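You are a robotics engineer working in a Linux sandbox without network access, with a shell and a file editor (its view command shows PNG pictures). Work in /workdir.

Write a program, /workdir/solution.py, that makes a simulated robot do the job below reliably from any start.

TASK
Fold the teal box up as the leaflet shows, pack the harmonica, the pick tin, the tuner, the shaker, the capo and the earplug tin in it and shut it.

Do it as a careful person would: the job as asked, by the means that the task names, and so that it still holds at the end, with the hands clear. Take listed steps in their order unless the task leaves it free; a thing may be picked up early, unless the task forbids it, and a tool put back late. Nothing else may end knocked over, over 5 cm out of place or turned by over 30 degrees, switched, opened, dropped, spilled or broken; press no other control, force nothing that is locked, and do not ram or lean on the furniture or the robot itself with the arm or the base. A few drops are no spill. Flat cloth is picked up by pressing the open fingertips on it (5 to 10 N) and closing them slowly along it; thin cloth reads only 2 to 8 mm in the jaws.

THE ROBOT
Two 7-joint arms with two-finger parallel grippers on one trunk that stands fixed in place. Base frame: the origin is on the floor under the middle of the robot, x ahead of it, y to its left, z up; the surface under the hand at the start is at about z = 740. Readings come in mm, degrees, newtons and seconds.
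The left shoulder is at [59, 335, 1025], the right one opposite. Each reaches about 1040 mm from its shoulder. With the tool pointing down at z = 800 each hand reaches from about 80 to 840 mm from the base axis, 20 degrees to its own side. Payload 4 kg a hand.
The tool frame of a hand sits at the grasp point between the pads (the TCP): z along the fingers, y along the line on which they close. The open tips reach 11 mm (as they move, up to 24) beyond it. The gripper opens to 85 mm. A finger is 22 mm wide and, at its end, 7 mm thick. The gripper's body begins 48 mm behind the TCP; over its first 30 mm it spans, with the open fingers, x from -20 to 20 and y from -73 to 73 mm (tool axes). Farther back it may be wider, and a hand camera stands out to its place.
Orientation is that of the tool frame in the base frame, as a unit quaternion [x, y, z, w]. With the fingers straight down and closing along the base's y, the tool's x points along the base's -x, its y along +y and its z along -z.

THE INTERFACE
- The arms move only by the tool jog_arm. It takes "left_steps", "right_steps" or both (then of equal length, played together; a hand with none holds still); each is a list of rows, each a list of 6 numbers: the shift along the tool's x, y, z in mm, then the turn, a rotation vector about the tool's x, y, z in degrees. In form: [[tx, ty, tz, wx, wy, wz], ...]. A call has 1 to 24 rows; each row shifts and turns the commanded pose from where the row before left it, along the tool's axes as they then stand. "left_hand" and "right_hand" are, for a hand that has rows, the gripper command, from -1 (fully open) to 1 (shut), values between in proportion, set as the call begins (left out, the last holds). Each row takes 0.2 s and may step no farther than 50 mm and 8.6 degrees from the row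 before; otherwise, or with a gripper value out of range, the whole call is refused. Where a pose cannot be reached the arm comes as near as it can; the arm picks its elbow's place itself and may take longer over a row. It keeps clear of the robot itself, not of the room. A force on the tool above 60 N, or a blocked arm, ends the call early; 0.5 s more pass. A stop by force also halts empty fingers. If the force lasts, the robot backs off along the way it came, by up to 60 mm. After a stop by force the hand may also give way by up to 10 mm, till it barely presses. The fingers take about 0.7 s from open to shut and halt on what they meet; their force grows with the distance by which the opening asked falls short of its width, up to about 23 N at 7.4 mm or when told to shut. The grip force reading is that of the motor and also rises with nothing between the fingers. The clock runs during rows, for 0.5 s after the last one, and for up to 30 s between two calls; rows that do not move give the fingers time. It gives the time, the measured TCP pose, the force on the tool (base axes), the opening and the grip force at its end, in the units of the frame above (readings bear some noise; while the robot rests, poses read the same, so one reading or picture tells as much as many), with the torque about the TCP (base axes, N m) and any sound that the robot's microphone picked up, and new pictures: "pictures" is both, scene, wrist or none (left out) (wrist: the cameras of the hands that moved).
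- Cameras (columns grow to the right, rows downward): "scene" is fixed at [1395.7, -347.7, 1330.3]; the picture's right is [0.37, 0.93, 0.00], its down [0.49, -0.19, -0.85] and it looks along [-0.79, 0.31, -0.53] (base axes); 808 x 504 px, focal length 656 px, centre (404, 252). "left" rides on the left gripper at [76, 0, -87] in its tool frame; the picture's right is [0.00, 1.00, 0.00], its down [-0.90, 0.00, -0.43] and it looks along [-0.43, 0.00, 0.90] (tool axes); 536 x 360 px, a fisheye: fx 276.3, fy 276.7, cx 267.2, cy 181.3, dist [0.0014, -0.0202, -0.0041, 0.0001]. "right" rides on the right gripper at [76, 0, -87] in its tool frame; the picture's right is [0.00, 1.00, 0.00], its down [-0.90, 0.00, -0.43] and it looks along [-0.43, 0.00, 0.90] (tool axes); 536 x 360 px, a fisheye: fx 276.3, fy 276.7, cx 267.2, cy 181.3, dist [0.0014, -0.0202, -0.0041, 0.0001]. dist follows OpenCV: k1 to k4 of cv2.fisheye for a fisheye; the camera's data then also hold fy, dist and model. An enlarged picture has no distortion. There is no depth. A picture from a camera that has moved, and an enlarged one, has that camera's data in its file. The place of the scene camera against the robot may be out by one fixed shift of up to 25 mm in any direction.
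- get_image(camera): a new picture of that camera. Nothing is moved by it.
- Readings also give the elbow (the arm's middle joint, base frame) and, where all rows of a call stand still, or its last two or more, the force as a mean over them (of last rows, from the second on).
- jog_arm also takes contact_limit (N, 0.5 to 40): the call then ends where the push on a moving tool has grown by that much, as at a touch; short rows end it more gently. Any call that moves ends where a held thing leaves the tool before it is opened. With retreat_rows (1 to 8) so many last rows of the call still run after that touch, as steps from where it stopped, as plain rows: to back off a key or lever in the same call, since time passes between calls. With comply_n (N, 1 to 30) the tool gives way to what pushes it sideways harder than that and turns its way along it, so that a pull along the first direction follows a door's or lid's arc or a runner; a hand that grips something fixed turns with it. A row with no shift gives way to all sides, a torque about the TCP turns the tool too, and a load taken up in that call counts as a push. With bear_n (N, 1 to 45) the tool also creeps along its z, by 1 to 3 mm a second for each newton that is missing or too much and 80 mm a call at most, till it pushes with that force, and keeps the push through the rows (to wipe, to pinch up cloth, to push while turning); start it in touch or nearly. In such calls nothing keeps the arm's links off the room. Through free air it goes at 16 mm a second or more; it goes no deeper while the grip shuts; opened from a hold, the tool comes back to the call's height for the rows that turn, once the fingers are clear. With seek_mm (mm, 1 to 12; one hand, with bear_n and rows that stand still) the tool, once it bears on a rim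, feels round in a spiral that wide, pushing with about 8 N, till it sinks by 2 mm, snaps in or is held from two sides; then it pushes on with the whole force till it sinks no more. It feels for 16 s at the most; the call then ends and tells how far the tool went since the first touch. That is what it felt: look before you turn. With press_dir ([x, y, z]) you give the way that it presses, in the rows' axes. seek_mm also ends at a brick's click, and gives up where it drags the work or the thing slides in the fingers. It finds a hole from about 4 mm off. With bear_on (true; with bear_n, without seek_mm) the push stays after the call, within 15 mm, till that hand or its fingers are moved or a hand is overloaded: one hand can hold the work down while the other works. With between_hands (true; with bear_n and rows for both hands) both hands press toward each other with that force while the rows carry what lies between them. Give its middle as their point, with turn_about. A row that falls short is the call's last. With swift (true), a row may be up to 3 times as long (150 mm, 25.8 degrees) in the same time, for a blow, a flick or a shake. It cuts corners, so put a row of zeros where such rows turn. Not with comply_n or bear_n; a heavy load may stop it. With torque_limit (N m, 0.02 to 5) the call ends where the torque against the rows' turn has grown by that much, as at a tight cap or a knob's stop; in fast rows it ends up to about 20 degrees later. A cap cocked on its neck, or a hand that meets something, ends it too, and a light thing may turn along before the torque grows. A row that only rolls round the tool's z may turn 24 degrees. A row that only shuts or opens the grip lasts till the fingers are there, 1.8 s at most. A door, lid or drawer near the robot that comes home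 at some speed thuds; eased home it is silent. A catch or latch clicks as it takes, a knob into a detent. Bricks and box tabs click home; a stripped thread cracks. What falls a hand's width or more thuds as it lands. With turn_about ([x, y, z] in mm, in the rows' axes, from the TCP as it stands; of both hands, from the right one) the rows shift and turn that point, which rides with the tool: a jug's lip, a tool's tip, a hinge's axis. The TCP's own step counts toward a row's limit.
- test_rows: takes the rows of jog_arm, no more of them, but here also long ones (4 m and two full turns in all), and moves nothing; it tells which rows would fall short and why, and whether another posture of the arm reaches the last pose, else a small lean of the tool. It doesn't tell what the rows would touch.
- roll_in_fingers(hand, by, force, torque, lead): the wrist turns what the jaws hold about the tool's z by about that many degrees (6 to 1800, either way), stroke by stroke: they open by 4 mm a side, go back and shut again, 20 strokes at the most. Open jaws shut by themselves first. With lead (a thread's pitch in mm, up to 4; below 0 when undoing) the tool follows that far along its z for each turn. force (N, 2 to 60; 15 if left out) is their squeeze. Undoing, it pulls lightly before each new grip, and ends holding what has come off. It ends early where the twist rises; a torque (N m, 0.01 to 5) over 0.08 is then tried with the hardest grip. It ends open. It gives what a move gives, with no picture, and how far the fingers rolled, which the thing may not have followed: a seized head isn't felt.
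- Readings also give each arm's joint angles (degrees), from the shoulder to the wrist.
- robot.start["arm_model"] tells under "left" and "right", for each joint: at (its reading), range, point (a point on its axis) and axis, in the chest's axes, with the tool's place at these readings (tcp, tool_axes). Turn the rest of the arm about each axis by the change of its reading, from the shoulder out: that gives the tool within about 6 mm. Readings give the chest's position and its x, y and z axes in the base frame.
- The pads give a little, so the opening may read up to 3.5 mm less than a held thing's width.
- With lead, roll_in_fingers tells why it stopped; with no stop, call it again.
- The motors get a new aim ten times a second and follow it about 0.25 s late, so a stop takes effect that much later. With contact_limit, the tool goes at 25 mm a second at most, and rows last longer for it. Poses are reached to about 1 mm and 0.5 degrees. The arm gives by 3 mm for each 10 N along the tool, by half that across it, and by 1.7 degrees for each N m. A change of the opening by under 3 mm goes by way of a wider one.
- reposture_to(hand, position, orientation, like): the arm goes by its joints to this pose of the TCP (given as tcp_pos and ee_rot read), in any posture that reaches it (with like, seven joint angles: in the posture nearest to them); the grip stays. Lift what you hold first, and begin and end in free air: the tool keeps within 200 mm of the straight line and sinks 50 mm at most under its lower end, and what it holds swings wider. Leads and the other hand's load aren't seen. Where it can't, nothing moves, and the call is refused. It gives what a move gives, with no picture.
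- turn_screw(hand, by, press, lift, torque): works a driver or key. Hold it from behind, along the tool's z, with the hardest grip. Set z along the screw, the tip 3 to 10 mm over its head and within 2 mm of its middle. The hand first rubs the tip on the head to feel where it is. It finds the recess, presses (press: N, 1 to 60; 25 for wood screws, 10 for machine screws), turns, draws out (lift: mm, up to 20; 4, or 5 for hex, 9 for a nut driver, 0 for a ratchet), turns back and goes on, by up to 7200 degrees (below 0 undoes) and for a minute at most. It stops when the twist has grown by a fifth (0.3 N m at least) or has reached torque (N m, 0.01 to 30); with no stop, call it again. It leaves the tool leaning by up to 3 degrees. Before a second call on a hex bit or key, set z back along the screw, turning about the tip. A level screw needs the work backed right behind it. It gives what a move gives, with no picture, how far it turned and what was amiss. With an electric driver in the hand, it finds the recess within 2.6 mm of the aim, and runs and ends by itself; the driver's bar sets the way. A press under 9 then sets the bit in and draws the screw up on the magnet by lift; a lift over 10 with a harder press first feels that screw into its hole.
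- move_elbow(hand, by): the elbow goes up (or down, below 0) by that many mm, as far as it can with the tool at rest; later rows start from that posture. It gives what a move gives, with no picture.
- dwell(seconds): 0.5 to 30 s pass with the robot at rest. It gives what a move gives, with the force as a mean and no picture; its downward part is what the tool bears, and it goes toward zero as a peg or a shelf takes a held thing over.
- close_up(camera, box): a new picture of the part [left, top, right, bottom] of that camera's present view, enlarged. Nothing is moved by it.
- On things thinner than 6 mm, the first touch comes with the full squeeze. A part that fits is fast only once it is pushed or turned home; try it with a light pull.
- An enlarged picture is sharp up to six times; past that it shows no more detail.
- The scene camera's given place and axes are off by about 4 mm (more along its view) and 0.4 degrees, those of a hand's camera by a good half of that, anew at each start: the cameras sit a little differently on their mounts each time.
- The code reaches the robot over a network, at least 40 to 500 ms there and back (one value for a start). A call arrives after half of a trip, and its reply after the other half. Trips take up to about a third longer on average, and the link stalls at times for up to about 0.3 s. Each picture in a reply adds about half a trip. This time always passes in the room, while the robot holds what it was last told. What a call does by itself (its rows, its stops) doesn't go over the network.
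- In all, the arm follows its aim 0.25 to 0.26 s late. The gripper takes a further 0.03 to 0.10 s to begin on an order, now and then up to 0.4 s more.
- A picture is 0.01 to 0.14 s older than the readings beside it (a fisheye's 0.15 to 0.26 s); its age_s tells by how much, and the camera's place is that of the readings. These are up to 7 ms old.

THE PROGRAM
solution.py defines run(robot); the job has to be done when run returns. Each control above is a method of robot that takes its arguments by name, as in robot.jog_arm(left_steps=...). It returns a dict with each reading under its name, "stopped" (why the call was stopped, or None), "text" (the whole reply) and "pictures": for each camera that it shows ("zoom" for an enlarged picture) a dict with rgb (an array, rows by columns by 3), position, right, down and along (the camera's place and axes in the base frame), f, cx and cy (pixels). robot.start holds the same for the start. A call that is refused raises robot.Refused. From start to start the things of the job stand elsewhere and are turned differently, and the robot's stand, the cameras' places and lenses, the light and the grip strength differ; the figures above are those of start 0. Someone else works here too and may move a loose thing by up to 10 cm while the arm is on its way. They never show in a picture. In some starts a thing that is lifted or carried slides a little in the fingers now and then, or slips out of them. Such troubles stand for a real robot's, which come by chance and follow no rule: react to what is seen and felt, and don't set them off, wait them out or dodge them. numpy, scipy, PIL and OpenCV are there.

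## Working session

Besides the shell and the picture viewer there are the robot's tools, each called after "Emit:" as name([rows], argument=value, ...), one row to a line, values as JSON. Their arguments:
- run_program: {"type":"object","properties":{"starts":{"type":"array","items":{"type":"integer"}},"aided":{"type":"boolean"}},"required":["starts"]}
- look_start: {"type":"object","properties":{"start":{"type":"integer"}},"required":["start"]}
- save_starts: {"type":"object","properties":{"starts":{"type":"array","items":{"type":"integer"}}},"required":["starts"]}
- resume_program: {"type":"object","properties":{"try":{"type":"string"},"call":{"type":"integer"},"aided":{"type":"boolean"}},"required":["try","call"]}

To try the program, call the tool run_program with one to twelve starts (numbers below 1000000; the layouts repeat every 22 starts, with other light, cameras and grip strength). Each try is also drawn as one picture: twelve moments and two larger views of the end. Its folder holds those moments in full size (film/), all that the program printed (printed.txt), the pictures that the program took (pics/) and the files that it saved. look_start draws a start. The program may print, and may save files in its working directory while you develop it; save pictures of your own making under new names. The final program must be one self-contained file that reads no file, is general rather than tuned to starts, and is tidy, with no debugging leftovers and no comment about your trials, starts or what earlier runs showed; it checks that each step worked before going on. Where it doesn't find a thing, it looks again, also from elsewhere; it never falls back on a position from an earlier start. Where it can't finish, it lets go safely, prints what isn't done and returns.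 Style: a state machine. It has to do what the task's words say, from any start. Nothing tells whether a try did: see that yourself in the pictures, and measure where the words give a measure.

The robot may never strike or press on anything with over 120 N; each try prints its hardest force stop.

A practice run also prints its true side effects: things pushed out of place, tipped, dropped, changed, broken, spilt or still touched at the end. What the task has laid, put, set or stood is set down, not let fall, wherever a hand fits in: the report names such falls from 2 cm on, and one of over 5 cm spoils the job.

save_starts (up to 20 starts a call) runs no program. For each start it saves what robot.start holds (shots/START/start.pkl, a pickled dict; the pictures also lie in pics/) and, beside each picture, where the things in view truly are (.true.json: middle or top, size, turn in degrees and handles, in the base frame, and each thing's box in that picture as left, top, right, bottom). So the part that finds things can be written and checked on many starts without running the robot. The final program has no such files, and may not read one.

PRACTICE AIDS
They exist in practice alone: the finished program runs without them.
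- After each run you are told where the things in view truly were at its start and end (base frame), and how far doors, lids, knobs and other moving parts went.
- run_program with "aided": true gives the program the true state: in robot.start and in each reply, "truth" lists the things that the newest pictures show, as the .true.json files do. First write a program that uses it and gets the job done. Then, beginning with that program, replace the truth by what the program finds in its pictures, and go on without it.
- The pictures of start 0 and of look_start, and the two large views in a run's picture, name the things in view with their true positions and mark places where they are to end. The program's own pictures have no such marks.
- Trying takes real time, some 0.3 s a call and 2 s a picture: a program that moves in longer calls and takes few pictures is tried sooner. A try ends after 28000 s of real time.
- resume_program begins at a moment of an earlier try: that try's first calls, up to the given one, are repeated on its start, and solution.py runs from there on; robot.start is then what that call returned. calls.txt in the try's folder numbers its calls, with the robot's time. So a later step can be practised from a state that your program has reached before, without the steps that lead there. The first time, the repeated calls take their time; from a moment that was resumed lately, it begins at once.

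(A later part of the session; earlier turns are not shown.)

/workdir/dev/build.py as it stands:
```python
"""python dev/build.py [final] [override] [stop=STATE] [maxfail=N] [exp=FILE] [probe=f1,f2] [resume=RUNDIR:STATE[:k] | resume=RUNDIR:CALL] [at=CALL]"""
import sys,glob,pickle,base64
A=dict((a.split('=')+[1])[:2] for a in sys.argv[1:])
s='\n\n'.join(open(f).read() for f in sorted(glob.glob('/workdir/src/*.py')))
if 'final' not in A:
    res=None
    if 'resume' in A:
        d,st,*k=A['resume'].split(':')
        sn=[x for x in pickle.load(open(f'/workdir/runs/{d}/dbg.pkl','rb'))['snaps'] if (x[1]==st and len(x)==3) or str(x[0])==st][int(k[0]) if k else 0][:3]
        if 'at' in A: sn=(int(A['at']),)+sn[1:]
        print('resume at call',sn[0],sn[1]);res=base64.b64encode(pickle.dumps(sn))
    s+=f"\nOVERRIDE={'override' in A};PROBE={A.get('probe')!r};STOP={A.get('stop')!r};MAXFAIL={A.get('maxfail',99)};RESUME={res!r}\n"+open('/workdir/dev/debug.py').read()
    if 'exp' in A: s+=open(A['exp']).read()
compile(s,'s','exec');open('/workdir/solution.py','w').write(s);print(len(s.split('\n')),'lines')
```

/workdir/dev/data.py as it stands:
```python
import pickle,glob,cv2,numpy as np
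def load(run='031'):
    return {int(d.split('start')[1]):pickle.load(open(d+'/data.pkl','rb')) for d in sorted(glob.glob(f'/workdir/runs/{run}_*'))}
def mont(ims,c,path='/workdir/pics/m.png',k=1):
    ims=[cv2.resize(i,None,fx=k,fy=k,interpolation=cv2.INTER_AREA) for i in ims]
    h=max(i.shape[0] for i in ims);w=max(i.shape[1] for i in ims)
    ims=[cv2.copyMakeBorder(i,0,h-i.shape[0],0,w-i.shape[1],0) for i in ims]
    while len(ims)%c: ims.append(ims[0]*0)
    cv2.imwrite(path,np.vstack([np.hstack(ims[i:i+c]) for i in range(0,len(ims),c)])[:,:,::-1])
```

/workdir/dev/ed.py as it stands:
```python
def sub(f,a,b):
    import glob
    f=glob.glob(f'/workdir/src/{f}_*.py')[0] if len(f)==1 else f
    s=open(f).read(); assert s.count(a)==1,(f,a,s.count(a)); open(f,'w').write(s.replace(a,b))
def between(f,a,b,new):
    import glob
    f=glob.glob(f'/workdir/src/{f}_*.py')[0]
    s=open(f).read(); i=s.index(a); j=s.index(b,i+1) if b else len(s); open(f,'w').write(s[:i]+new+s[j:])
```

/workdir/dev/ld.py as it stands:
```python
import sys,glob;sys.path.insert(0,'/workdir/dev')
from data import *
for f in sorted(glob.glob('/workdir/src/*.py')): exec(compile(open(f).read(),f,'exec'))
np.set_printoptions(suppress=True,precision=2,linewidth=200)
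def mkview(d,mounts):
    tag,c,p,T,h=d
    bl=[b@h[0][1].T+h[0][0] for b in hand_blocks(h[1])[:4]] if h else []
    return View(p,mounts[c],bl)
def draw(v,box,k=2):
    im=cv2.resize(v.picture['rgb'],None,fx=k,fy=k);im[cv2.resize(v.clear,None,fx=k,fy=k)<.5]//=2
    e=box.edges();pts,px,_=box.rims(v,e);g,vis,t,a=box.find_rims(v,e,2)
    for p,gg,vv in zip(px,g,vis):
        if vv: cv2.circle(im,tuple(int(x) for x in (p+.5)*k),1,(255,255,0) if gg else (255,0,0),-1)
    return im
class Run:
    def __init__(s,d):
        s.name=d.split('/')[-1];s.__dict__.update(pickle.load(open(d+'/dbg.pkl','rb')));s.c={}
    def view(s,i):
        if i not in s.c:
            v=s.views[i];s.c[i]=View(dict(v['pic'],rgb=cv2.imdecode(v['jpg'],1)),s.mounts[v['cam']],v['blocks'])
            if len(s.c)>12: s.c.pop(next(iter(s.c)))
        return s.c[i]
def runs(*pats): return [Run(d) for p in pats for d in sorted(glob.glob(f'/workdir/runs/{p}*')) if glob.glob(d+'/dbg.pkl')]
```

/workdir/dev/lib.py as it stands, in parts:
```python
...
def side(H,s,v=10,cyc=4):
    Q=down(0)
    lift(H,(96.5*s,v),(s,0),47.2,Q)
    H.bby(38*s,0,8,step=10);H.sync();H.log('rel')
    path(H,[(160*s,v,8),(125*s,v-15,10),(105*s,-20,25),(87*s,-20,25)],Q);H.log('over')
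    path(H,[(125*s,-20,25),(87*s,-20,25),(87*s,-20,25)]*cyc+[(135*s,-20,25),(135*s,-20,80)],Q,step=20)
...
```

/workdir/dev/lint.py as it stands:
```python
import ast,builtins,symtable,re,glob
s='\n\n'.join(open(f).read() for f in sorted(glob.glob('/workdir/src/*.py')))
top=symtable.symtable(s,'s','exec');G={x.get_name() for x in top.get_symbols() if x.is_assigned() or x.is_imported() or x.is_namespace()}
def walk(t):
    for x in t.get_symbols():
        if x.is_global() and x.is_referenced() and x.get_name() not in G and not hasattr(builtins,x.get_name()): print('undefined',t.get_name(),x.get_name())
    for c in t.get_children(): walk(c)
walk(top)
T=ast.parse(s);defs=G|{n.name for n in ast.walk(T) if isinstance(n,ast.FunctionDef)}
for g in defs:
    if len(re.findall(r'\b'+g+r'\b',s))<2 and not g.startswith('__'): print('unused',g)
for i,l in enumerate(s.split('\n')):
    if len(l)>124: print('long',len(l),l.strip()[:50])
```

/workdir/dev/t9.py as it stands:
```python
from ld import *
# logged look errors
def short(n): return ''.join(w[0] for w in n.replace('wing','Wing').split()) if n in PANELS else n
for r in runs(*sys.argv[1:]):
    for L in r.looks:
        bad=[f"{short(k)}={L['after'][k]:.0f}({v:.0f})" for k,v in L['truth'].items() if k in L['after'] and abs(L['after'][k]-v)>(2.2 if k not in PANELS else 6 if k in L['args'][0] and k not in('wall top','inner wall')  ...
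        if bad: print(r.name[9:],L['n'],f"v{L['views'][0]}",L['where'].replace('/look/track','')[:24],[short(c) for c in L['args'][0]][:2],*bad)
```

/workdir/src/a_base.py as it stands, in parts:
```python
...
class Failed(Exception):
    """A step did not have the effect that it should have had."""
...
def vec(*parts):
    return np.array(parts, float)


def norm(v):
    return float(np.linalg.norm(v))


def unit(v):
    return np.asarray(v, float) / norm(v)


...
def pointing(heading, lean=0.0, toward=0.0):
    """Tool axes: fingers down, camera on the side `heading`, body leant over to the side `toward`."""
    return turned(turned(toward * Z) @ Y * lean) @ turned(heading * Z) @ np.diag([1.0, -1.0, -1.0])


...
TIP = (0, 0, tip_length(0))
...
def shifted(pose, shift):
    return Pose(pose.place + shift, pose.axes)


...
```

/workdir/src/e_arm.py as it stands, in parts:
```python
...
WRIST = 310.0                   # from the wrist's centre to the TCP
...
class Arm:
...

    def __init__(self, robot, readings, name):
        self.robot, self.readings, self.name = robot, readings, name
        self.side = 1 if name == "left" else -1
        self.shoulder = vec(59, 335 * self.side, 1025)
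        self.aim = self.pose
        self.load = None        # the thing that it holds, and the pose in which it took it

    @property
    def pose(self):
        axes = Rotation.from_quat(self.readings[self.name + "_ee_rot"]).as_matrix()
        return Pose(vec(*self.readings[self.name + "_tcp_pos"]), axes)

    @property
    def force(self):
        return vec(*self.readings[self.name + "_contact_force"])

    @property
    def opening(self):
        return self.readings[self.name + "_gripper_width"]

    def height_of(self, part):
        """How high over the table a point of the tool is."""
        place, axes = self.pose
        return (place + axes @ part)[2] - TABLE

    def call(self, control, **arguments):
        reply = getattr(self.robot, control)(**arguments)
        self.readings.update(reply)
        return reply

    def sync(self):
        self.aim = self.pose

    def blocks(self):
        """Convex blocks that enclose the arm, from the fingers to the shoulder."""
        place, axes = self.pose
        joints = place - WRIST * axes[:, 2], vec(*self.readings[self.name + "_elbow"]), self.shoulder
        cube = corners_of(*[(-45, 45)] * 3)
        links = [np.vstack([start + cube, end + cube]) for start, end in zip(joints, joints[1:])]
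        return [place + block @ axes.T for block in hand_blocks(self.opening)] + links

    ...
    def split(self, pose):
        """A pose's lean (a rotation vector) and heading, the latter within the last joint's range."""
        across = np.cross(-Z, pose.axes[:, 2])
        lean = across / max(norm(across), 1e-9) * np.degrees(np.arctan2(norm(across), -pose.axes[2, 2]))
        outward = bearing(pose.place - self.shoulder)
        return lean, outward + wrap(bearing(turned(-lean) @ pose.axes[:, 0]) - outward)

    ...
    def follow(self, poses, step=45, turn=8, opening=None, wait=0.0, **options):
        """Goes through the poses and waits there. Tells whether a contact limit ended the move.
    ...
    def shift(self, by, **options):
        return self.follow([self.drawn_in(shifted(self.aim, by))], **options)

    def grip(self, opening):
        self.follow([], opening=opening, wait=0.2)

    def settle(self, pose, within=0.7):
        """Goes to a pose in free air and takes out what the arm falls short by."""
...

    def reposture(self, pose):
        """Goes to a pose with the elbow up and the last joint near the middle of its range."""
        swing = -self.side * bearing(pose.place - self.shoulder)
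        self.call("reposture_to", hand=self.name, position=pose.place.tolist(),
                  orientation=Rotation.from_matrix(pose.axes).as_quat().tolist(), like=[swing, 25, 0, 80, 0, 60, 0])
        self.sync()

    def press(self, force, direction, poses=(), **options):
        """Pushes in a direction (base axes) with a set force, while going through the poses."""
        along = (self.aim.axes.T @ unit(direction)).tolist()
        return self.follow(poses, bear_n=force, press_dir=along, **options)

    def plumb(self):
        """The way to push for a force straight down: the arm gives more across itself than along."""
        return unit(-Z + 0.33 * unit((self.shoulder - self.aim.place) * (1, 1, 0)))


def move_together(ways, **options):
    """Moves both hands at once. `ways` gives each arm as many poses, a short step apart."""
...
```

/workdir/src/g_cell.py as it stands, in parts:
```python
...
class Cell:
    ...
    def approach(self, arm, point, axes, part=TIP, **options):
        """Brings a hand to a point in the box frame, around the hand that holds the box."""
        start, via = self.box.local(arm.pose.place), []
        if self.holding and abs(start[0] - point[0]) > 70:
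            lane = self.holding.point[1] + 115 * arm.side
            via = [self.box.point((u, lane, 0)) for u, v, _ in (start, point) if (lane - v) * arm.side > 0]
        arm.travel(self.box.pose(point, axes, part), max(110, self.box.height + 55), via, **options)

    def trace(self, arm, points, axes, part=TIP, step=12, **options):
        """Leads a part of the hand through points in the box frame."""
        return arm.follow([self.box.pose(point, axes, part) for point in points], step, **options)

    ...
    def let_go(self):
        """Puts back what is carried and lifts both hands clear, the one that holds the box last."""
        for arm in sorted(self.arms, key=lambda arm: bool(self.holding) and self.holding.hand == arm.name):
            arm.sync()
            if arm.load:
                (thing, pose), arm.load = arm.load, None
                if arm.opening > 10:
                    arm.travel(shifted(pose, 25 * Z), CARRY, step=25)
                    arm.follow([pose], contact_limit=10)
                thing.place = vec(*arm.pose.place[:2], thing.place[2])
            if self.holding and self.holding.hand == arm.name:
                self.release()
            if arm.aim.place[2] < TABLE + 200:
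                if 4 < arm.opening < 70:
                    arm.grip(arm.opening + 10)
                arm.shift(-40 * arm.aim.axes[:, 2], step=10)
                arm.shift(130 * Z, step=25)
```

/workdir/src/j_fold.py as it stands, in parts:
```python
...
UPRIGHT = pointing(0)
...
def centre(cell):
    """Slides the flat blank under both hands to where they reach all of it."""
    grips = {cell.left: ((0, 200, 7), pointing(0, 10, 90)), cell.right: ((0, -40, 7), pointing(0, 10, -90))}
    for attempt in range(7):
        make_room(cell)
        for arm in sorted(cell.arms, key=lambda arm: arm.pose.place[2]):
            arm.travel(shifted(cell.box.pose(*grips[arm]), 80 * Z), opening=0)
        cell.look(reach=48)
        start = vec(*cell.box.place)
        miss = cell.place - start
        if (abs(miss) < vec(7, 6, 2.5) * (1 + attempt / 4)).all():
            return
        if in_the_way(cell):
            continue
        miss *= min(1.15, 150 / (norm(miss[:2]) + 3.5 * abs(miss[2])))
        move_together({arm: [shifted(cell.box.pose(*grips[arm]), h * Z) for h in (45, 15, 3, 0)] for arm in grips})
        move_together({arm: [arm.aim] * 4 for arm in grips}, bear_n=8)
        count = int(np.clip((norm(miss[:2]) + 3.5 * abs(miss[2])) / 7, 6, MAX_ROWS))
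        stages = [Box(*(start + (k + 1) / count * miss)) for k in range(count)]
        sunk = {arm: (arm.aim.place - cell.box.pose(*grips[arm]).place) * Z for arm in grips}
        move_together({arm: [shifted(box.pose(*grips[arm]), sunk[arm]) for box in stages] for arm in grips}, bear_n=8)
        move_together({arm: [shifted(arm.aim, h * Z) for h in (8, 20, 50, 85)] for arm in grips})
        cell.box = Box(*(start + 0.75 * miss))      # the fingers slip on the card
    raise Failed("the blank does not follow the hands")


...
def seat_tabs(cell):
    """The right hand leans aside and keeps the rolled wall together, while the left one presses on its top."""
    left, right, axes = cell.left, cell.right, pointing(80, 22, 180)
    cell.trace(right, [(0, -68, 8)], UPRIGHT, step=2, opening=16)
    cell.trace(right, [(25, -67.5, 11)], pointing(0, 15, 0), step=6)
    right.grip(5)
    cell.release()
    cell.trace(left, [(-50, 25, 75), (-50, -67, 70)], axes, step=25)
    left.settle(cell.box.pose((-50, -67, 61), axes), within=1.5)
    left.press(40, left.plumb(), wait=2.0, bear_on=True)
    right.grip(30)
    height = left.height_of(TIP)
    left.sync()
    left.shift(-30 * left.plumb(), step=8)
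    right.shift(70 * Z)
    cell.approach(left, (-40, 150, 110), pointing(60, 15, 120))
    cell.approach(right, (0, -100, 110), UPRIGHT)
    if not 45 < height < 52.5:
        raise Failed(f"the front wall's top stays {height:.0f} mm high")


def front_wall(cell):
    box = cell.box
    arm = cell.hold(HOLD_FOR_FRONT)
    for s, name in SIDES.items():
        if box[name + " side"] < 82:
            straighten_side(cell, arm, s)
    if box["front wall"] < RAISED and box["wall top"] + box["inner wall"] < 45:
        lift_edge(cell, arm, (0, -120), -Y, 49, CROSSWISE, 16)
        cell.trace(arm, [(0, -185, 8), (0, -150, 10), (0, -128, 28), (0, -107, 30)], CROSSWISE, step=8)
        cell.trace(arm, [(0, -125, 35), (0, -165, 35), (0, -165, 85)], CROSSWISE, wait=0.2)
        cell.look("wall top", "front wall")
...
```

```bash
cd /workdir; grep -n "seat_tabs\|FAILED\|let_go\|tour" runs/041_start108/log.txt | sed -n 5,40p | cut -c1-260; echo; grep -n "seat_tabs" runs/041_start89/log.txt | cut -c1-200 | tail -9; echo;  grep -n "seat_tabs" runs/041_start102/log.txt | cut -c1-200 | tail -11
```

```text
214:[248 390s]   . front_wall/seat_tabs/trace R tip [ -0.5 -67.2 7.4] F [-0.6 -0.2 0. ] g 16 e [ 317 -135 1296] 
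215:[249 392s]   . front_wall/seat_tabs/trace R tip [ 24.7 -67.3 10.3] F [ 0.5 -0.6 -0.4] g 16 e [ 379 -149 1230] 
216:[250 393s]   . front_wall/seat_tabs/grip R tip [ 24.7 -69.5 10.6] F [-1.3 -2.7 0.9] g 9 e [ 381 -151 1231] 
217:[251 394s]   . front_wall/seat_tabs/release/shift L tip [ 1. 24.7 6.3] F [-0.3 2.5 4.7] g 0 e [ 307 102 1278] 
218:[252 395s]   . front_wall/seat_tabs/release/shift L tip [ 0.4 22.2 54. ] F [-0.2 0.7 0.2] g 0 e [ 288 111 1304] 
219:[253 399s]   . front_wall/seat_tabs/trace L tip [-49.9 -66. 67. ] F [0.1 0.2 0.1] g 0 e [ 69 -58 1184] 
220:[254 400s]   . front_wall/seat_tabs/settle L tip [-50. -67. 59.] F [ 0.7 0.2 -0.6] g 0 e [ 73 -60 1182] 
221:[255 401s]   . front_wall/seat_tabs/settle L tip [-50. -67. 61.6] F [ 0.5 0.2 -0.2] g 0 e [ 67 -59 1183] 
222:[256 403s]   . front_wall/seat_tabs/press L tip [-51.7 -64.2 50. ] F [ 1.2 -0.6 41.4] g 0 e [ 61 -57 1183] !! heard: click, click
223:[257 404s]   . front_wall/seat_tabs/grip R tip [ 25. -67.2 10.7] F [-0.5 0.8 0.1] g 30 e [ 379 -152 1230] 
224:[258 406s]   . front_wall/seat_tabs/shift L tip [-51.4 -64.6 51.4] F [-1.1 0.8 5.5] g 0 e [ 69 -59 1183] 
225:[259 406s]   . front_wall/seat_tabs/shift R tip [ 24.2 -66.6 81.4] F [-0. -1.1 -0.9] g 30 e [ 360 -155 1262] 
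226:[260 407s]   . front_wall/seat_tabs/approach/travel L tip [-50.6 -65.4 103.3] F [ 0.4 0.1 -0.5] g 0 e [ 64 -51 1200] !! left hand out of reach, approached as far as the arm can: row 2 (row 2: the arm would meet the other arm; short by 11.0 mm and 0.0 degre
227:[260 407s] FAILED front wall the left hand fell short of its aim
228:[261 408s]   . let_go/shift L tip [-50.6 -65.4 103. ] F [-0.3 -0.1 0.3] g 0 e [ 64 -51 1200] !! left hand out of reach, approached as far as the arm can: row 1 (row 1: the arm would meet the other arm; short by 10.0 mm and 0.0 degrees)
229:[262 409s]   . let_go/shift L tip [-50.6 -65.3 103. ] F [-0.3 1.4 0.2] g 0 e [ 64 -51 1200] !! left hand out of reach, approached as far as the arm can: row 1 (row 1: the arm would meet the other arm; short by 22.0 mm and 0.0 degrees)
230:[263 410s]   . let_go/grip R tip [ 24.6 -67.2 80.6] F [ 0.5 -0. 0.3] g 40 e [ 359 -157 1262] 
231:[264 412s]   . let_go/shift R tip [ 35.7 -67.5 119. ] F [-1.1 -1. -0.1] g 40 e [ 363 -164 1267] 
232:[265 413s]   . let_go/shift R tip [ 35.8 -67.2 249.6] F [ 0.4 -0. 0. ] g 40 e [ 353 -190 1289] 
234:[266 414s]   . clear_again/look_again/tour/travel L tip [-51.4 -64.8 150. ] F [-1.7 -0.3 1.4] g 85 e [ 66 -39 1224] !! left hand out of reach, approached as far as the arm can: row 2 (row 2: the arm would meet the other arm; short by 31.0 mm and 0.0 degree
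235:[266 414s] FAILED clear again the left hand fell short of its aim
236:[267 415s]   . let_go/shift L tip [-51.2 -64.8 149.2] F [0.6 1. 0.5] g 85 e [ 66 -40 1224] !! left hand out of reach, approached as far as the arm can: row 1 (row 1: the arm would meet the other arm; short by 8.0 mm and 0.0 degrees)
237:[268 416s]   . let_go/shift L tip [-51.2 -64.8 149.3] F [ 0.1 -0.4 0.7] g 85 e [ 66 -40 1224] !! left hand out of reach, approached as far as the arm can: row 1 (row 1: the arm would meet the other arm; short by 22.0 mm and 0.0 degrees)
239:[269 416s]   . clear_again/look_again/tour/travel L tip [-51.2 -64.8 149.3] F [-0.1 -0.1 -0.2] g 85 e [ 66 -40 1224] !! left hand out of reach, approached as far as the arm can: row 1 (row 1: the arm would meet the other arm; short by 36.0 mm and 0.0 degre
240:[269 416s] FAILED clear again the left hand fell short of its aim
241:[270 417s]   . let_go/shift L tip [-51.2 -64.8 149.3] F [-0.1 -0.5 -0.6] g 85 e [ 66 -40 1224] !! left hand out of reach, approached as far as the arm can: row 1 (row 1: the arm would meet the other arm; short by 8.0 mm and 0.0 degrees)
242:[271 418s]   . let_go/shift L tip [-51.3 -64.8 149.3] F [-0.6 -0.7 0.5] g 85 e [ 66 -40 1224] !! left hand out of reach, approached as far as the arm can: row 1 (row 1: the arm would meet the other arm; short by 22.0 mm and 0.0 degrees)
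244:[272 419s]   . clear_again/look_again/tour/travel L tip [-51.2 -64.8 149.3] F [-0.3 0.2 -0.9] g 85 e [ 66 -40 1224] !! left hand out of reach, approached as far as the arm can: row 1 (row 1: the arm would meet the other arm; short by 36.0 mm and 0.0 degree
245:[272 419s] FAILED clear again the left hand fell short of its aim
246:[273 420s]   . let_go/shift L tip [-51.3 -64.8 149.3] F [-0.5 -0.1 -0.3] g 85 e [ 66 -40 1224] !! left hand out of reach, approached as far as the arm can: row 1 (row 1: the arm would meet the other arm; short by 8.0 mm and 0.0 degrees)
247:[274 420s]   . let_go/shift L tip [-51.2 -64.8 149.3] F [-0.3 -0.4 -0.5] g 85 e [ 66 -40 1224] !! left hand out of reach, approached as far as the arm can: row 1 (row 1: the arm would meet the other arm; short by 22.0 mm and 0.0 degrees)
249:[275 421s]   . clear_again/look_again/tour/travel L tip [-51.3 -64.8 149.3] F [ 0.1 -1.4 0. ] g 85 e [ 66 -40 1224] !! left hand out of reach, approached as far as the arm can: row 1 (row 1: the arm would meet the other arm; short by 36.0 mm and 0.0 degree
250:[275 421s] FAILED clear again the left hand fell short of its aim
251:[276 422s]   . let_go/shift L tip [-51.2 -64.8 149.3] F [-0.6 -0.6 0.1] g 85 e [ 66 -40 1224] !! left hand out of reach, approached as far as the arm can: row 1 (row 1: the arm would meet the other arm; short by 8.0 mm and 0.0 degrees)
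252:[277 423s]   . let_go/shift L tip [-51.2 -64.8 149.3] F [-1.1 0. 0.2] g 85 e [ 66 -40 1224] !! left hand out of reach, approached as far as the arm can: row 1 (row 1: the arm would meet the other arm; short by 22.0 mm and 0.0 degrees)

213:[250 436s]   . front_wall/seat_tabs/release/shift L tip [-0.1 22.9 51.3] F [-0.2 0.5 -0.2] g 0 e [ 296 112 1297] 
214:[251 439s]   . front_wall/seat_tabs/trace L tip [-50.3 -64.9 70.4] F [-0.5 -0.4 -2. ] g 0 e [ 129 -20 1249] 
215:[252 440s]   . front_wall/seat_tabs/settle L tip [-51.2 -65.1 60.8] F [ 0.7 -0.4 -0.1] g 0 e [ 132 -24 1247] 
216:[253 441s]   . front_wall/seat_tabs/settle L tip [-49.7 -67.9 61.6] F [ 0.3 -0. 1. ] g 0 e [ 123 -22 1243] 
217:[254 444s]   . front_wall/seat_tabs/press L tip [-50.7 -64.5 50.4] F [-0.5 1.7 41.4] g 0 e [ 119 -24 1244] !! heard: click, click
218:[255 445s]   . front_wall/seat_tabs/grip R tip [ 24.8 -67.3 11.1] F [-0.3 0.5 -0.9] g 30 e [ 399 -191 1230] 
219:[256 447s]   . front_wall/seat_tabs/shift L tip [-50.8 -65.4 50.9] F [-1.4 -0.1 6.4] g 0 e [ 128 -23 1239] 
220:[257 448s]   . front_wall/seat_tabs/shift R tip [ 26.3 -67.8 80.7] F [-0.7 -0.5 0.3] g 30 e [ 380 -198 1264] 
221:[258 451s]   . front_wall/seat_tabs/approach/travel L tip [-50. -48.7 113.6] F [ 0.2 1.3 -0.3] g 0 e [ 74 -79 1123] !! left hand out of reach, approached as far as the arm can: row 3 (row 3: the a

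228:[262 456s]   . front_wall/seat_tabs/grip R tip [ 23.4 -70.8 11.2] F [-4.6 -5. 0.4] g 9 e [ 376 -150 1236] 
229:[263 457s]   . front_wall/seat_tabs/release/shift L tip [ 1. 18.9 7.1] F [0.5 0.1 0.5] g 0 e [ 314 153 1309] 
230:[264 459s]   . front_wall/seat_tabs/release/shift L tip [ 2.5 19.2 56.7] F [-0.2 -0.7 0.1] g 0 e [ 289 162 1336] 
231:[265 461s]   . front_wall/seat_tabs/trace L tip [-51.1 -65.6 69.3] F [ 0.4 0.6 -0.3] g 0 e [ 88 22 1307] 
232:[266 462s]   . front_wall/seat_tabs/settle L tip [-51.2 -67.3 61.6] F [ 0.2 -0.3 -0.7] g 0 e [ 92 18 1304] 
233:[267 465s]   . front_wall/seat_tabs/press L tip [-52.6 -65.6 52.4] F [-2.9 0.8 43.3] g 0 e [ 95 21 1306] 
234:[268 466s]   . front_wall/seat_tabs/grip R tip [ 26. -66.8 11.5] F [ 0.6 -1. -0.7] g 30 e [ 374 -152 1239] !! heard: click, click
235:[269 468s]   . front_wall/seat_tabs/shift L tip [-52.9 -66.3 53.9] F [ 0.1 -1. 0.3] g 0 e [ 95 15 1301] 
236:[270 469s]   . front_wall/seat_tabs/shift R tip [ 25.5 -67.2 82.4] F [-0.6 0.1 0.3] g 30 e [ 357 -165 1271] 
237:[271 472s]   . front_wall/seat_tabs/approach/travel L tip [-40.2 149.9 109.7] F [-0.5 0.6 -0.5] g 0 e [ 209 237 1409] 
238:[272 474s]   . front_wall/seat_tabs/approach/travel R tip [ -0.4 -100.9 109.2] F [-0.3 0.4 0. ] g 30 e [ 270 -190 1360] 
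```

```bash
cd /workdir && grep -n "centre" runs/041_start93/log.txt | cut -c1-230 | head -24; tail -5 runs/041_start108/calls.txt | cut -c1-400
```

```text
41:[47 92s] STATE centre [530. -75.   0.]
42:[48 98s]   . centre/travel R tip [ -2.2 -38.5 87.1] F [ 0.1 -0.3 -0.1] g 0 e [ 175 -121 1369] 
43:[49 101s]   . centre/travel L tip [ -2.2 200.6 87. ] F [-1. -0.3 -0.1] g 0 e [ 393 192 1241] 
44:[52 101s] LOOK centre/look/track v19 [] True q 0.92 0.6s x=481 y=-39 yaw=-53
45:[53 104s]   . centre/move_together L tip [ 0.2 200.6 5.7] F [0.1 0.5 0.2] g 0 e [ 411 181 1204] R tip [ -2.3 -40.3 8.1] F [-0.9 0.5 0.1] g 0 e [ 225 -98 1337] 
46:[54 106s]   . centre/move_together L tip [ -0.5 200.5 2.9] F [-4.3 -0.4 8.1] g 0 e [ 411 181 1204] R tip [ -2.1 -39. 2.9] F [ 1.3 -3.9 8.6] g 0 e [ 228 -95 1330] 
47:[55 111s]   . centre/move_together L tip [-67.3 182.6 3. ] F [3.6 3.1 7.6] g 0 e [ 369 193 1279] R tip [ 54.1 -22.5 2.9] F [-3.3 -2. 8.6] g 0 e [ 301 -164 1330] 
48:[56 112s]   . centre/move_together L tip [-69.5 181.1 81.1] F [ 0.2 0.5 -0.9] g 0 e [ 336 203 1315] R tip [ 56.7 -23.4 85.7] F [-0.5 -0.7 0.2] g 0 e [ 253 -180 1370] 
49:[57 114s]   . centre/travel L tip [ -2.2 200.4 87.4] F [-0.1 1. -0.4] g 0 e [ 353 208 1301] 
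50:[58 115s]   . centre/travel R tip [ -0.7 -39.4 86.2] F [ 0.3 -0.7 -1.4] g 0 e [ 229 -168 1375] 
51:[61 115s] LOOK centre/look/track v22 [] True q 0.91 0.5s x=491 y=-49 yaw=-39
52:[62 115s] FAILED centre row 1 steps farther than a row can; nothing moved
87:[76 136s] STATE centre [530. -75.   0.]
88:[77 154s]   . centre/travel L tip [ 2.1 202.3 88.2] F [ 0.3 0.4 -0.4] g 0 e [ 376 214 1281] 
89:[78 158s]   . centre/travel R tip [ 0.2 -38.2 87.7] F [ 1. -0.3 0.3] g 0 e [ 209 -154 1376] 
90:[81 158s] LOOK centre/look/track v31 [] True q 0.93 0.6s x=491 y=-49 yaw=-39
91:[82 161s]   . centre/move_together L tip [ 0.9 201.9 8.2] F [ 0.3 0.1 -0.4] g 0 e [ 394 207 1245] R tip [ -0.4 -38.6 7.7] F [0.9 1.3 0. ] g 0 e [ 262 -140 1339] 
92:[83 162s]   . centre/move_together L tip [ 0.4 202.1 2.8] F [-2. 0.4 7. ] g 0 e [ 398 209 1242] R tip [ -0.4 -38.5 2.8] F [ 0.1 -3.4 9.3] g 0 e [ 265 -138 1338] 
93:[84 167s]   . centre/move_together L tip [-63.8 175.1 2.9] F [2.5 2.5 7.2] g 0 e [ 347 212 1305] R tip [ 57.8 -28.8 3.1] F [-3.4 -2.8 7.8] g 0 e [ 325 -194 1324] 
94:[85 169s]   . centre/move_together L tip [-66.7 172.7 83.6] F [-0.1 -0.8 0.3] g 0 e [ 312 218 1344] R tip [ 57.3 -27.8 83.1] F [ 0. 0.1 -1.1] g 0 e [ 280 -205 1362] 
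95:[86 170s]   . centre/travel R tip [ -0. -41.1 87.3] F [ 0.4 -0.5 -0.1] g 0 e [ 260 -198 1371] 
96:[87 172s]   . centre/travel L tip [ -0.4 199.9 85.5] F [-0.1 0.2 0.1] g 0 e [ 326 224 1331] 
97:[90 172s] LOOK centre/look/track v34 [] True q 0.92 0.6s x=501 y=-62 yaw=-25
98:[91 172s] FAILED centre row 1 steps farther than a row can; nothing moved
273 419.6 s jog_arm
274 420.4 s jog_arm
275 421.2 s jog_arm
276 421.9 s jog_arm
277 422.7 s jog_arm
```

```bash
cd /workdir && grep -h "would meet\|out of reach" runs/041_start{94,95,97,102,103,105,106,93,107,101}/log.txt runs/038*/log.txt | sed -E 's/^\[[0-9]+ [0-9]+s\] +\. //; s/ [LR] tip.*!!/ /' | cut -c1-200 | head; grep -h "heard" runs/041*/log.txt | sed -E 's/^\[[0-9]+ [0-9]+s\] +\. //; s/ [LR] tip.*!!/ /' | sort | uniq -c; grep -h "seat_tabs/press" runs/041*/log.txt | sed -E 's/.* L tip//' | cut -c1-80
cd dev; cat > t13.py <<'EOF'
from ld import *
from collections import defaultdict
D=defaultdict(list)
for r in runs(*sys.argv[1:]):
    for v in r.views:
        if v['cam']!='scene': continue
        for a,o in (('L',0),('R',8)):
            w=v['blocks'][o+6][:8].mean(0);e=v['blocks'][o+6][8:].mean(0);s=v['blocks'][o+7][8:].mean(0)
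            ax=unit(w-s);rad=e-s-((e-s)@ax)*ax
            D[v['where'].split('/look')[0].split('/view')[0][:30],a].append((norm(rad)*norm(ax[:2])-rad[2])*np.sign(np.cross(ax,rad)[2]))
for k,v in D.items():
    if max(map(abs,v))>45: print(k,np.percentile(v,[0,50,100]).astype(int))
EOF
python t13.py 041
```

```text
      2 front_wall/seat_tabs/grip  heard: click, click
     10 front_wall/seat_tabs/press  heard: click, click
 [-51.3 -65. 50.1] F [-4.1 0.8 43.9] g 0 e [ 102 18 1306] !! heard: click, click
 [-52.6 -65.6 52.4] F [-2.9 0.8 43.3] g 0 e [ 95 21 1306] 
 [-51.1 -65.5 50.4] F [-0.7 1.1 41.3] g 0 e [ 108 -18 1254] !! heard: click, cli
 [-51.7 -64.4 50.7] F [-1.1 0.8 42.5] g 0 e [ 103 -17 1259] !! heard: click, cli
 [-50.7 -64.8 50.3] F [ 0. 0. 41.7] g 0 e [ 96 -23 1249] !! heard: click, click
 [-51.1 -65.2 50.4] F [-1.9 1.1 42.8] g 0 e [ 104 -24 1246] !! heard: click, cli
 [-51.7 -64.2 50. ] F [ 1.2 -0.6 41.4] g 0 e [ 61 -57 1183] !! heard: click, cli
 [-50.7 -64.5 50.4] F [-0.5 1.7 41.4] g 0 e [ 119 -24 1244] !! heard: click, cli
 [-51.9 -65.2 50.3] F [-1.7 2.1 43. ] g 0 e [ 118 5 1282] !! heard: click, click
 [-51.5 -65. 52. ] F [-2.4 0.9 40.9] g 0 e [ 108 -28 1241] 
 [-52.5 -64.6 50.4] F [-1.7 2.1 42.8] g 0 e [ 119 -9 1262] !! heard: click, clic
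 [-52. -64. 50.5] F [-2. 2.3 42.8] g 0 e [ 131 -10 1260] !! heard: click, click
```

```bash
cd /workdir/dev && python - <<'EOF'
from ed import *
sub('e','''    def reposture(self, pose):''','''    def raise_elbow(self):
        """Swings the elbow back up if it has sunk to one side."""
        place, axes = self.pose
        axis, upper = unit(place - WRIST * axes[:, 2] - self.shoulder), self.elbow - self.shoulder
        spoke = upper - (upper @ axis) * axis
        sunk = norm(spoke) * norm(axis[:2]) - spoke[2]
        if sunk > 25:
            self.call("move_elbow", hand=self.name, by=float(sunk - 8))

    def reposture(self, pose):''')
sub('e','''    @property
    def force(self):''','''    @property
    def elbow(self):
        return vec(*self.readings[self.name + "_elbow"])

    @property
    def force(self):''')
sub('e','''vec(*self.readings[self.name + "_elbow"]), self.shoulder''','''self.elbow, self.shoulder''')
sub('g','''                arm.shift(130 * Z, step=25)
''','''                arm.shift(130 * Z, step=25)
            arm.raise_elbow()
''')
between('j','''    cell.trace(left, [(-50, 25, 75), (-50, -67, 70)]''','''

def front_wall''','''    cell.trace(left, [(-50, 10, 75)], axes, step=25)
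    left.raise_elbow()
    cell.trace(left, [(-50, -67, 70)], axes, step=25)
    left.settle(cell.box.pose((-50, -67, 61), axes), within=1.5)
    left.press(40, left.plumb(), wait=2.0, bear_on=True)
    for opening in (16, 5, 30):         # this works the tabs to and fro across their slots
        right.grip(opening)
    height = left.height_of(TIP)
    left.sync()
    left.shift(-30 * left.plumb(), step=8)
    right.shift(70 * Z)
    cell.trace(left, [(-50, -64, 72), (-50, 25, 90)], axes, step=25)
    cell.approach(left, (-40, 150, 110), pointing(60, 15, 120))
    cell.approach(right, (0, -100, 110), UPRIGHT)
    if not 45 < height < 55:
        raise Failed(f"the front wall's top stays {height:.0f} mm high")
''')
sub('j','''        move_together({arm: [shifted(cell.box.pose(*grips[arm]), h * Z) for h in (45, 15, 3, 0)] for arm in grips})
''','''        for arm in grips:
            arm.follow([shifted(cell.box.pose(*grips[arm]), 45 * Z)])
        move_together({arm: [shifted(cell.box.pose(*grips[arm]), h * Z) for h in (15, 3, 0)] for arm in grips})
''')
EOF
cd ..; python dev/lint.py; python dev/t9.py 041 2>&1 | head -5; cd dev; python t9.py 041 | cut -c1-220 | head -50
```

```text
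101 218 v65 front_wall ['wt', 'fw'] fw=0(13) wt=46(34)
101 518 v149 shut/bring_lid_over/crea ['l'] l=28(66)
102 232 v69 front_wall ['wt', 'fw'] fw=0(13) wt=40(12)
102 248 v72 front_wall ['fw'] wt=37(12)
102 521 v152 shut/bring_lid_over/crea ['l'] l=28(66)
101 218 v65 front_wall ['wt', 'fw'] fw=0(13) wt=46(34)
101 518 v149 shut/bring_lid_over/crea ['l'] l=28(66)
102 232 v69 front_wall ['wt', 'fw'] fw=0(13) wt=40(12)
102 248 v72 front_wall ['fw'] wt=37(12)
102 521 v152 shut/bring_lid_over/crea ['l'] l=28(66)
102 549 v158 shut/press_lid ['l'] l=103(93)
103 216 v65 front_wall ['wt', 'fw'] fw=0(8)
103 493 v143 shut/bring_lid_over/crea ['l'] l=29(66)
103 521 v149 shut/press_lid ['l'] l=99(93)
105 214 v65 front_wall ['wt', 'fw'] fw=0(12) wt=75(25)
105 229 v68 front_wall ['fw'] wt=77(25)
105 515 v149 shut/bring_lid_over/crea ['l'] l=28(66)
105 544 v155 shut/press_lid ['l'] l=85(93)
106 191 v58 front_wall ['wt', 'fw'] fw=0(12)
106 467 v136 shut/bring_lid_over/crea ['l'] l=29(67)
107 197 v61 front_wall ['wt', 'fw'] fw=0(10)
107 484 v143 shut/bring_lid_over/crea ['l'] l=28(67)
107 512 v149 shut/press_lid ['l'] l=103(92)
108 222 v69 front_wall ['wt', 'fw'] fw=0(12)
89 219 v67 front_wall ['wt', 'fw'] fw=0(11)
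93 296 v100 front_wall ['wt', 'fw'] fw=0(12)
93 561 v176 shut/bring_lid_over/crea ['l'] l=29(67)
93 588 v182 shut/press_lid ['l'] l=99(93)
94 190 v58 front_wall ['wt', 'fw'] fw=0(8)
94 478 v138 shut/bring_lid_over/crea ['l'] l=28(66)
95 223 v68 front_wall ['wt', 'fw'] fw=0(13)
95 508 v150 shut/bring_lid_over/crea ['l'] l=29(67)
95 535 v156 shut/press_lid ['l'] l=87(93)
97 215 v65 front_wall ['wt', 'fw'] fw=0(16)
97 511 v147 shut/bring_lid_over/crea ['l'] l=28(66)
```

```bash
cd /workdir && python dev/lint.py; grep -n "raise_elbow" src/*.py; sed -n '/^def seat_tabs/,/^def front_wall/p' src/j_fold.py; for s in 102 105 101 103; do grep "LOOK front_wall" runs/041_start$s/log.txt | sed -n 2p | cut -c1-200; done; grep -B12 -m1 "LOOK front_wall/look/track.*'wt'" runs/041_start102/log.txt | cut -c1-130
```

```text
src/e_arm.py:148:    def raise_elbow(self):
src/g_cell.py:123:            arm.raise_elbow()
src/j_fold.py:146:    left.raise_elbow()
def seat_tabs(cell):
    """The right hand leans aside and keeps the rolled wall together, while the left one presses on its top."""
    left, right, axes = cell.left, cell.right, pointing(80, 22, 180)
    cell.trace(right, [(0, -68, 8)], UPRIGHT, step=2, opening=16)
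    cell.trace(right, [(25, -67.5, 11)], pointing(0, 15, 0), step=6)
    right.grip(5)
    cell.release()
    cell.trace(left, [(-50, 10, 75)], axes, step=25)
    left.raise_elbow()
    cell.trace(left, [(-50, -67, 70)], axes, step=25)
    left.settle(cell.box.pose((-50, -67, 61), axes), within=1.5)
    left.press(40, left.plumb(), wait=2.0, bear_on=True)
    for opening in (16, 5, 30):         # this works the tabs to and fro across their slots
        right.grip(opening)
    height = left.height_of(TIP)
    left.sync()
    left.shift(-30 * left.plumb(), step=8)
    right.shift(70 * Z)
    cell.trace(left, [(-50, -64, 72), (-50, 25, 90)], axes, step=25)
    cell.approach(left, (-40, 150, 110), pointing(60, 15, 120))
    cell.approach(right, (0, -100, 110), UPRIGHT)
    if not 45 < height < 55:
        raise Failed(f"the front wall's top stays {height:.0f} mm high")


def front_wall(cell):
[232 404s] LOOK front_wall/look/track v69 ['wt', 'fw'] True q 0.89 1.1s fw=0(13) wt=40(12) iw=27(50) ns=84 nfe=89 nbe=88 fs=85 ffe=91 fbe=91 x=506 y=22
[214 426s] LOOK front_wall/look/track v65 ['wt', 'fw'] True q 0.82 1.1s fw=0(12) wt=75(25) iw=67(36) ns=83 nfe=91 nbe=94(91) fs=85 ffe=90 fbe=90 x=535 y=-77
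[218 372s] LOOK front_wall/look/track v65 ['wt', 'fw'] True q 0.90 1.1s fw=0(13) wt=46(34) iw=26(29) ns=85 nfe=91 nbe=89 fs=85 ffe=91(88) fbe=89 x=508 y=19 yaw=2
[216 438s] LOOK front_wall/look/track v65 ['wt', 'fw'] True q 0.90 1.0s fw=0(8) wt=42(40) iw=28(26) ns=85 nfe=90 nbe=91(89) fs=85 ffe=90 fbe=93 x=536 y=-69
[218 382s]   . front_wall/lift_edge/settle R tip [ -2.3 -186.5 6.3] F [0.1 0.2 0.5] g 0 e [ 315 -192 1329] 
[219 383s]   . front_wall/lift_edge/settle R tip [ 1. -186.9 3.4] F [ 0.4 -0.3 0.5] g 0 e [ 317 -192 1327] 
[220 385s]   . front_wall/lift_edge/settle R tip [ -0.5 -186.9 4.3] F [ 0.8 -0.4 -0.5] g 0 e [ 318 -198 1329] 
[221 386s]   . front_wall/lift_edge/shift R tip [ -0.6 -187.5 -1.3] F [-0.6 -0.8 0. ] g 0 e [ 322 -195 1326] 
[222 387s]   . front_wall/lift_edge/shift R tip [ 0.4 -187.5 0.3] F [ 0.5 -0.3 0.7] g 0 e [ 321 -197 1325] 
[223 389s]   . front_wall/lift_edge/press R tip [ 0.1 -181.2 -0.4] F [ 0.7 -14.7 2.1] g 0 e [ 319 -182 1322] 
[224 391s]   . front_wall/lift_edge/press R tip [ 0.1 -179. 11.8] F [ -0.1 -15.5 1. ] g 0 e [ 311 -186 1330] 
[225 393s]   . front_wall/lift_edge/press R tip [ 0.3 -170.4 29.7] F [ -2.4 -14.8 6.5] g 0 e [ 300 -183 1338] 
[226 395s]   . front_wall/lift_edge/press R tip [ 0.3 -151. 44.3] F [-2.6 -7.7 9. ] g 0 e [ 290 -178 1342] 
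[227 396s]   . front_wall/lift_edge/shift R tip [ 0.4 -187.8 46.8] F [-0.7 -1.2 0.1] g 0 e [ 293 -202 1350] 
[228 401s]   . front_wall/trace R tip [ -0.3 -108.4 31.4] F [ 0.7 -4.5 1.6] g 0 e [ 291 -149 1326] 
[229 404s]   . front_wall/trace R tip [ -0.3 -164.3 85.6] F [ 0.1 -0.1 0. ] g 0 e [ 271 -193 1365] 
[232 404s] LOOK front_wall/look/track v69 ['wt', 'fw'] True q 0.89 1.1s fw=0(13) wt=40(12) iw=27(50) ns=84 nfe=89 nbe=88 fs=85 ffe
```

```bash
cd /workdir && python dev/build.py maxfail=5
```

```text
1916 lines
```

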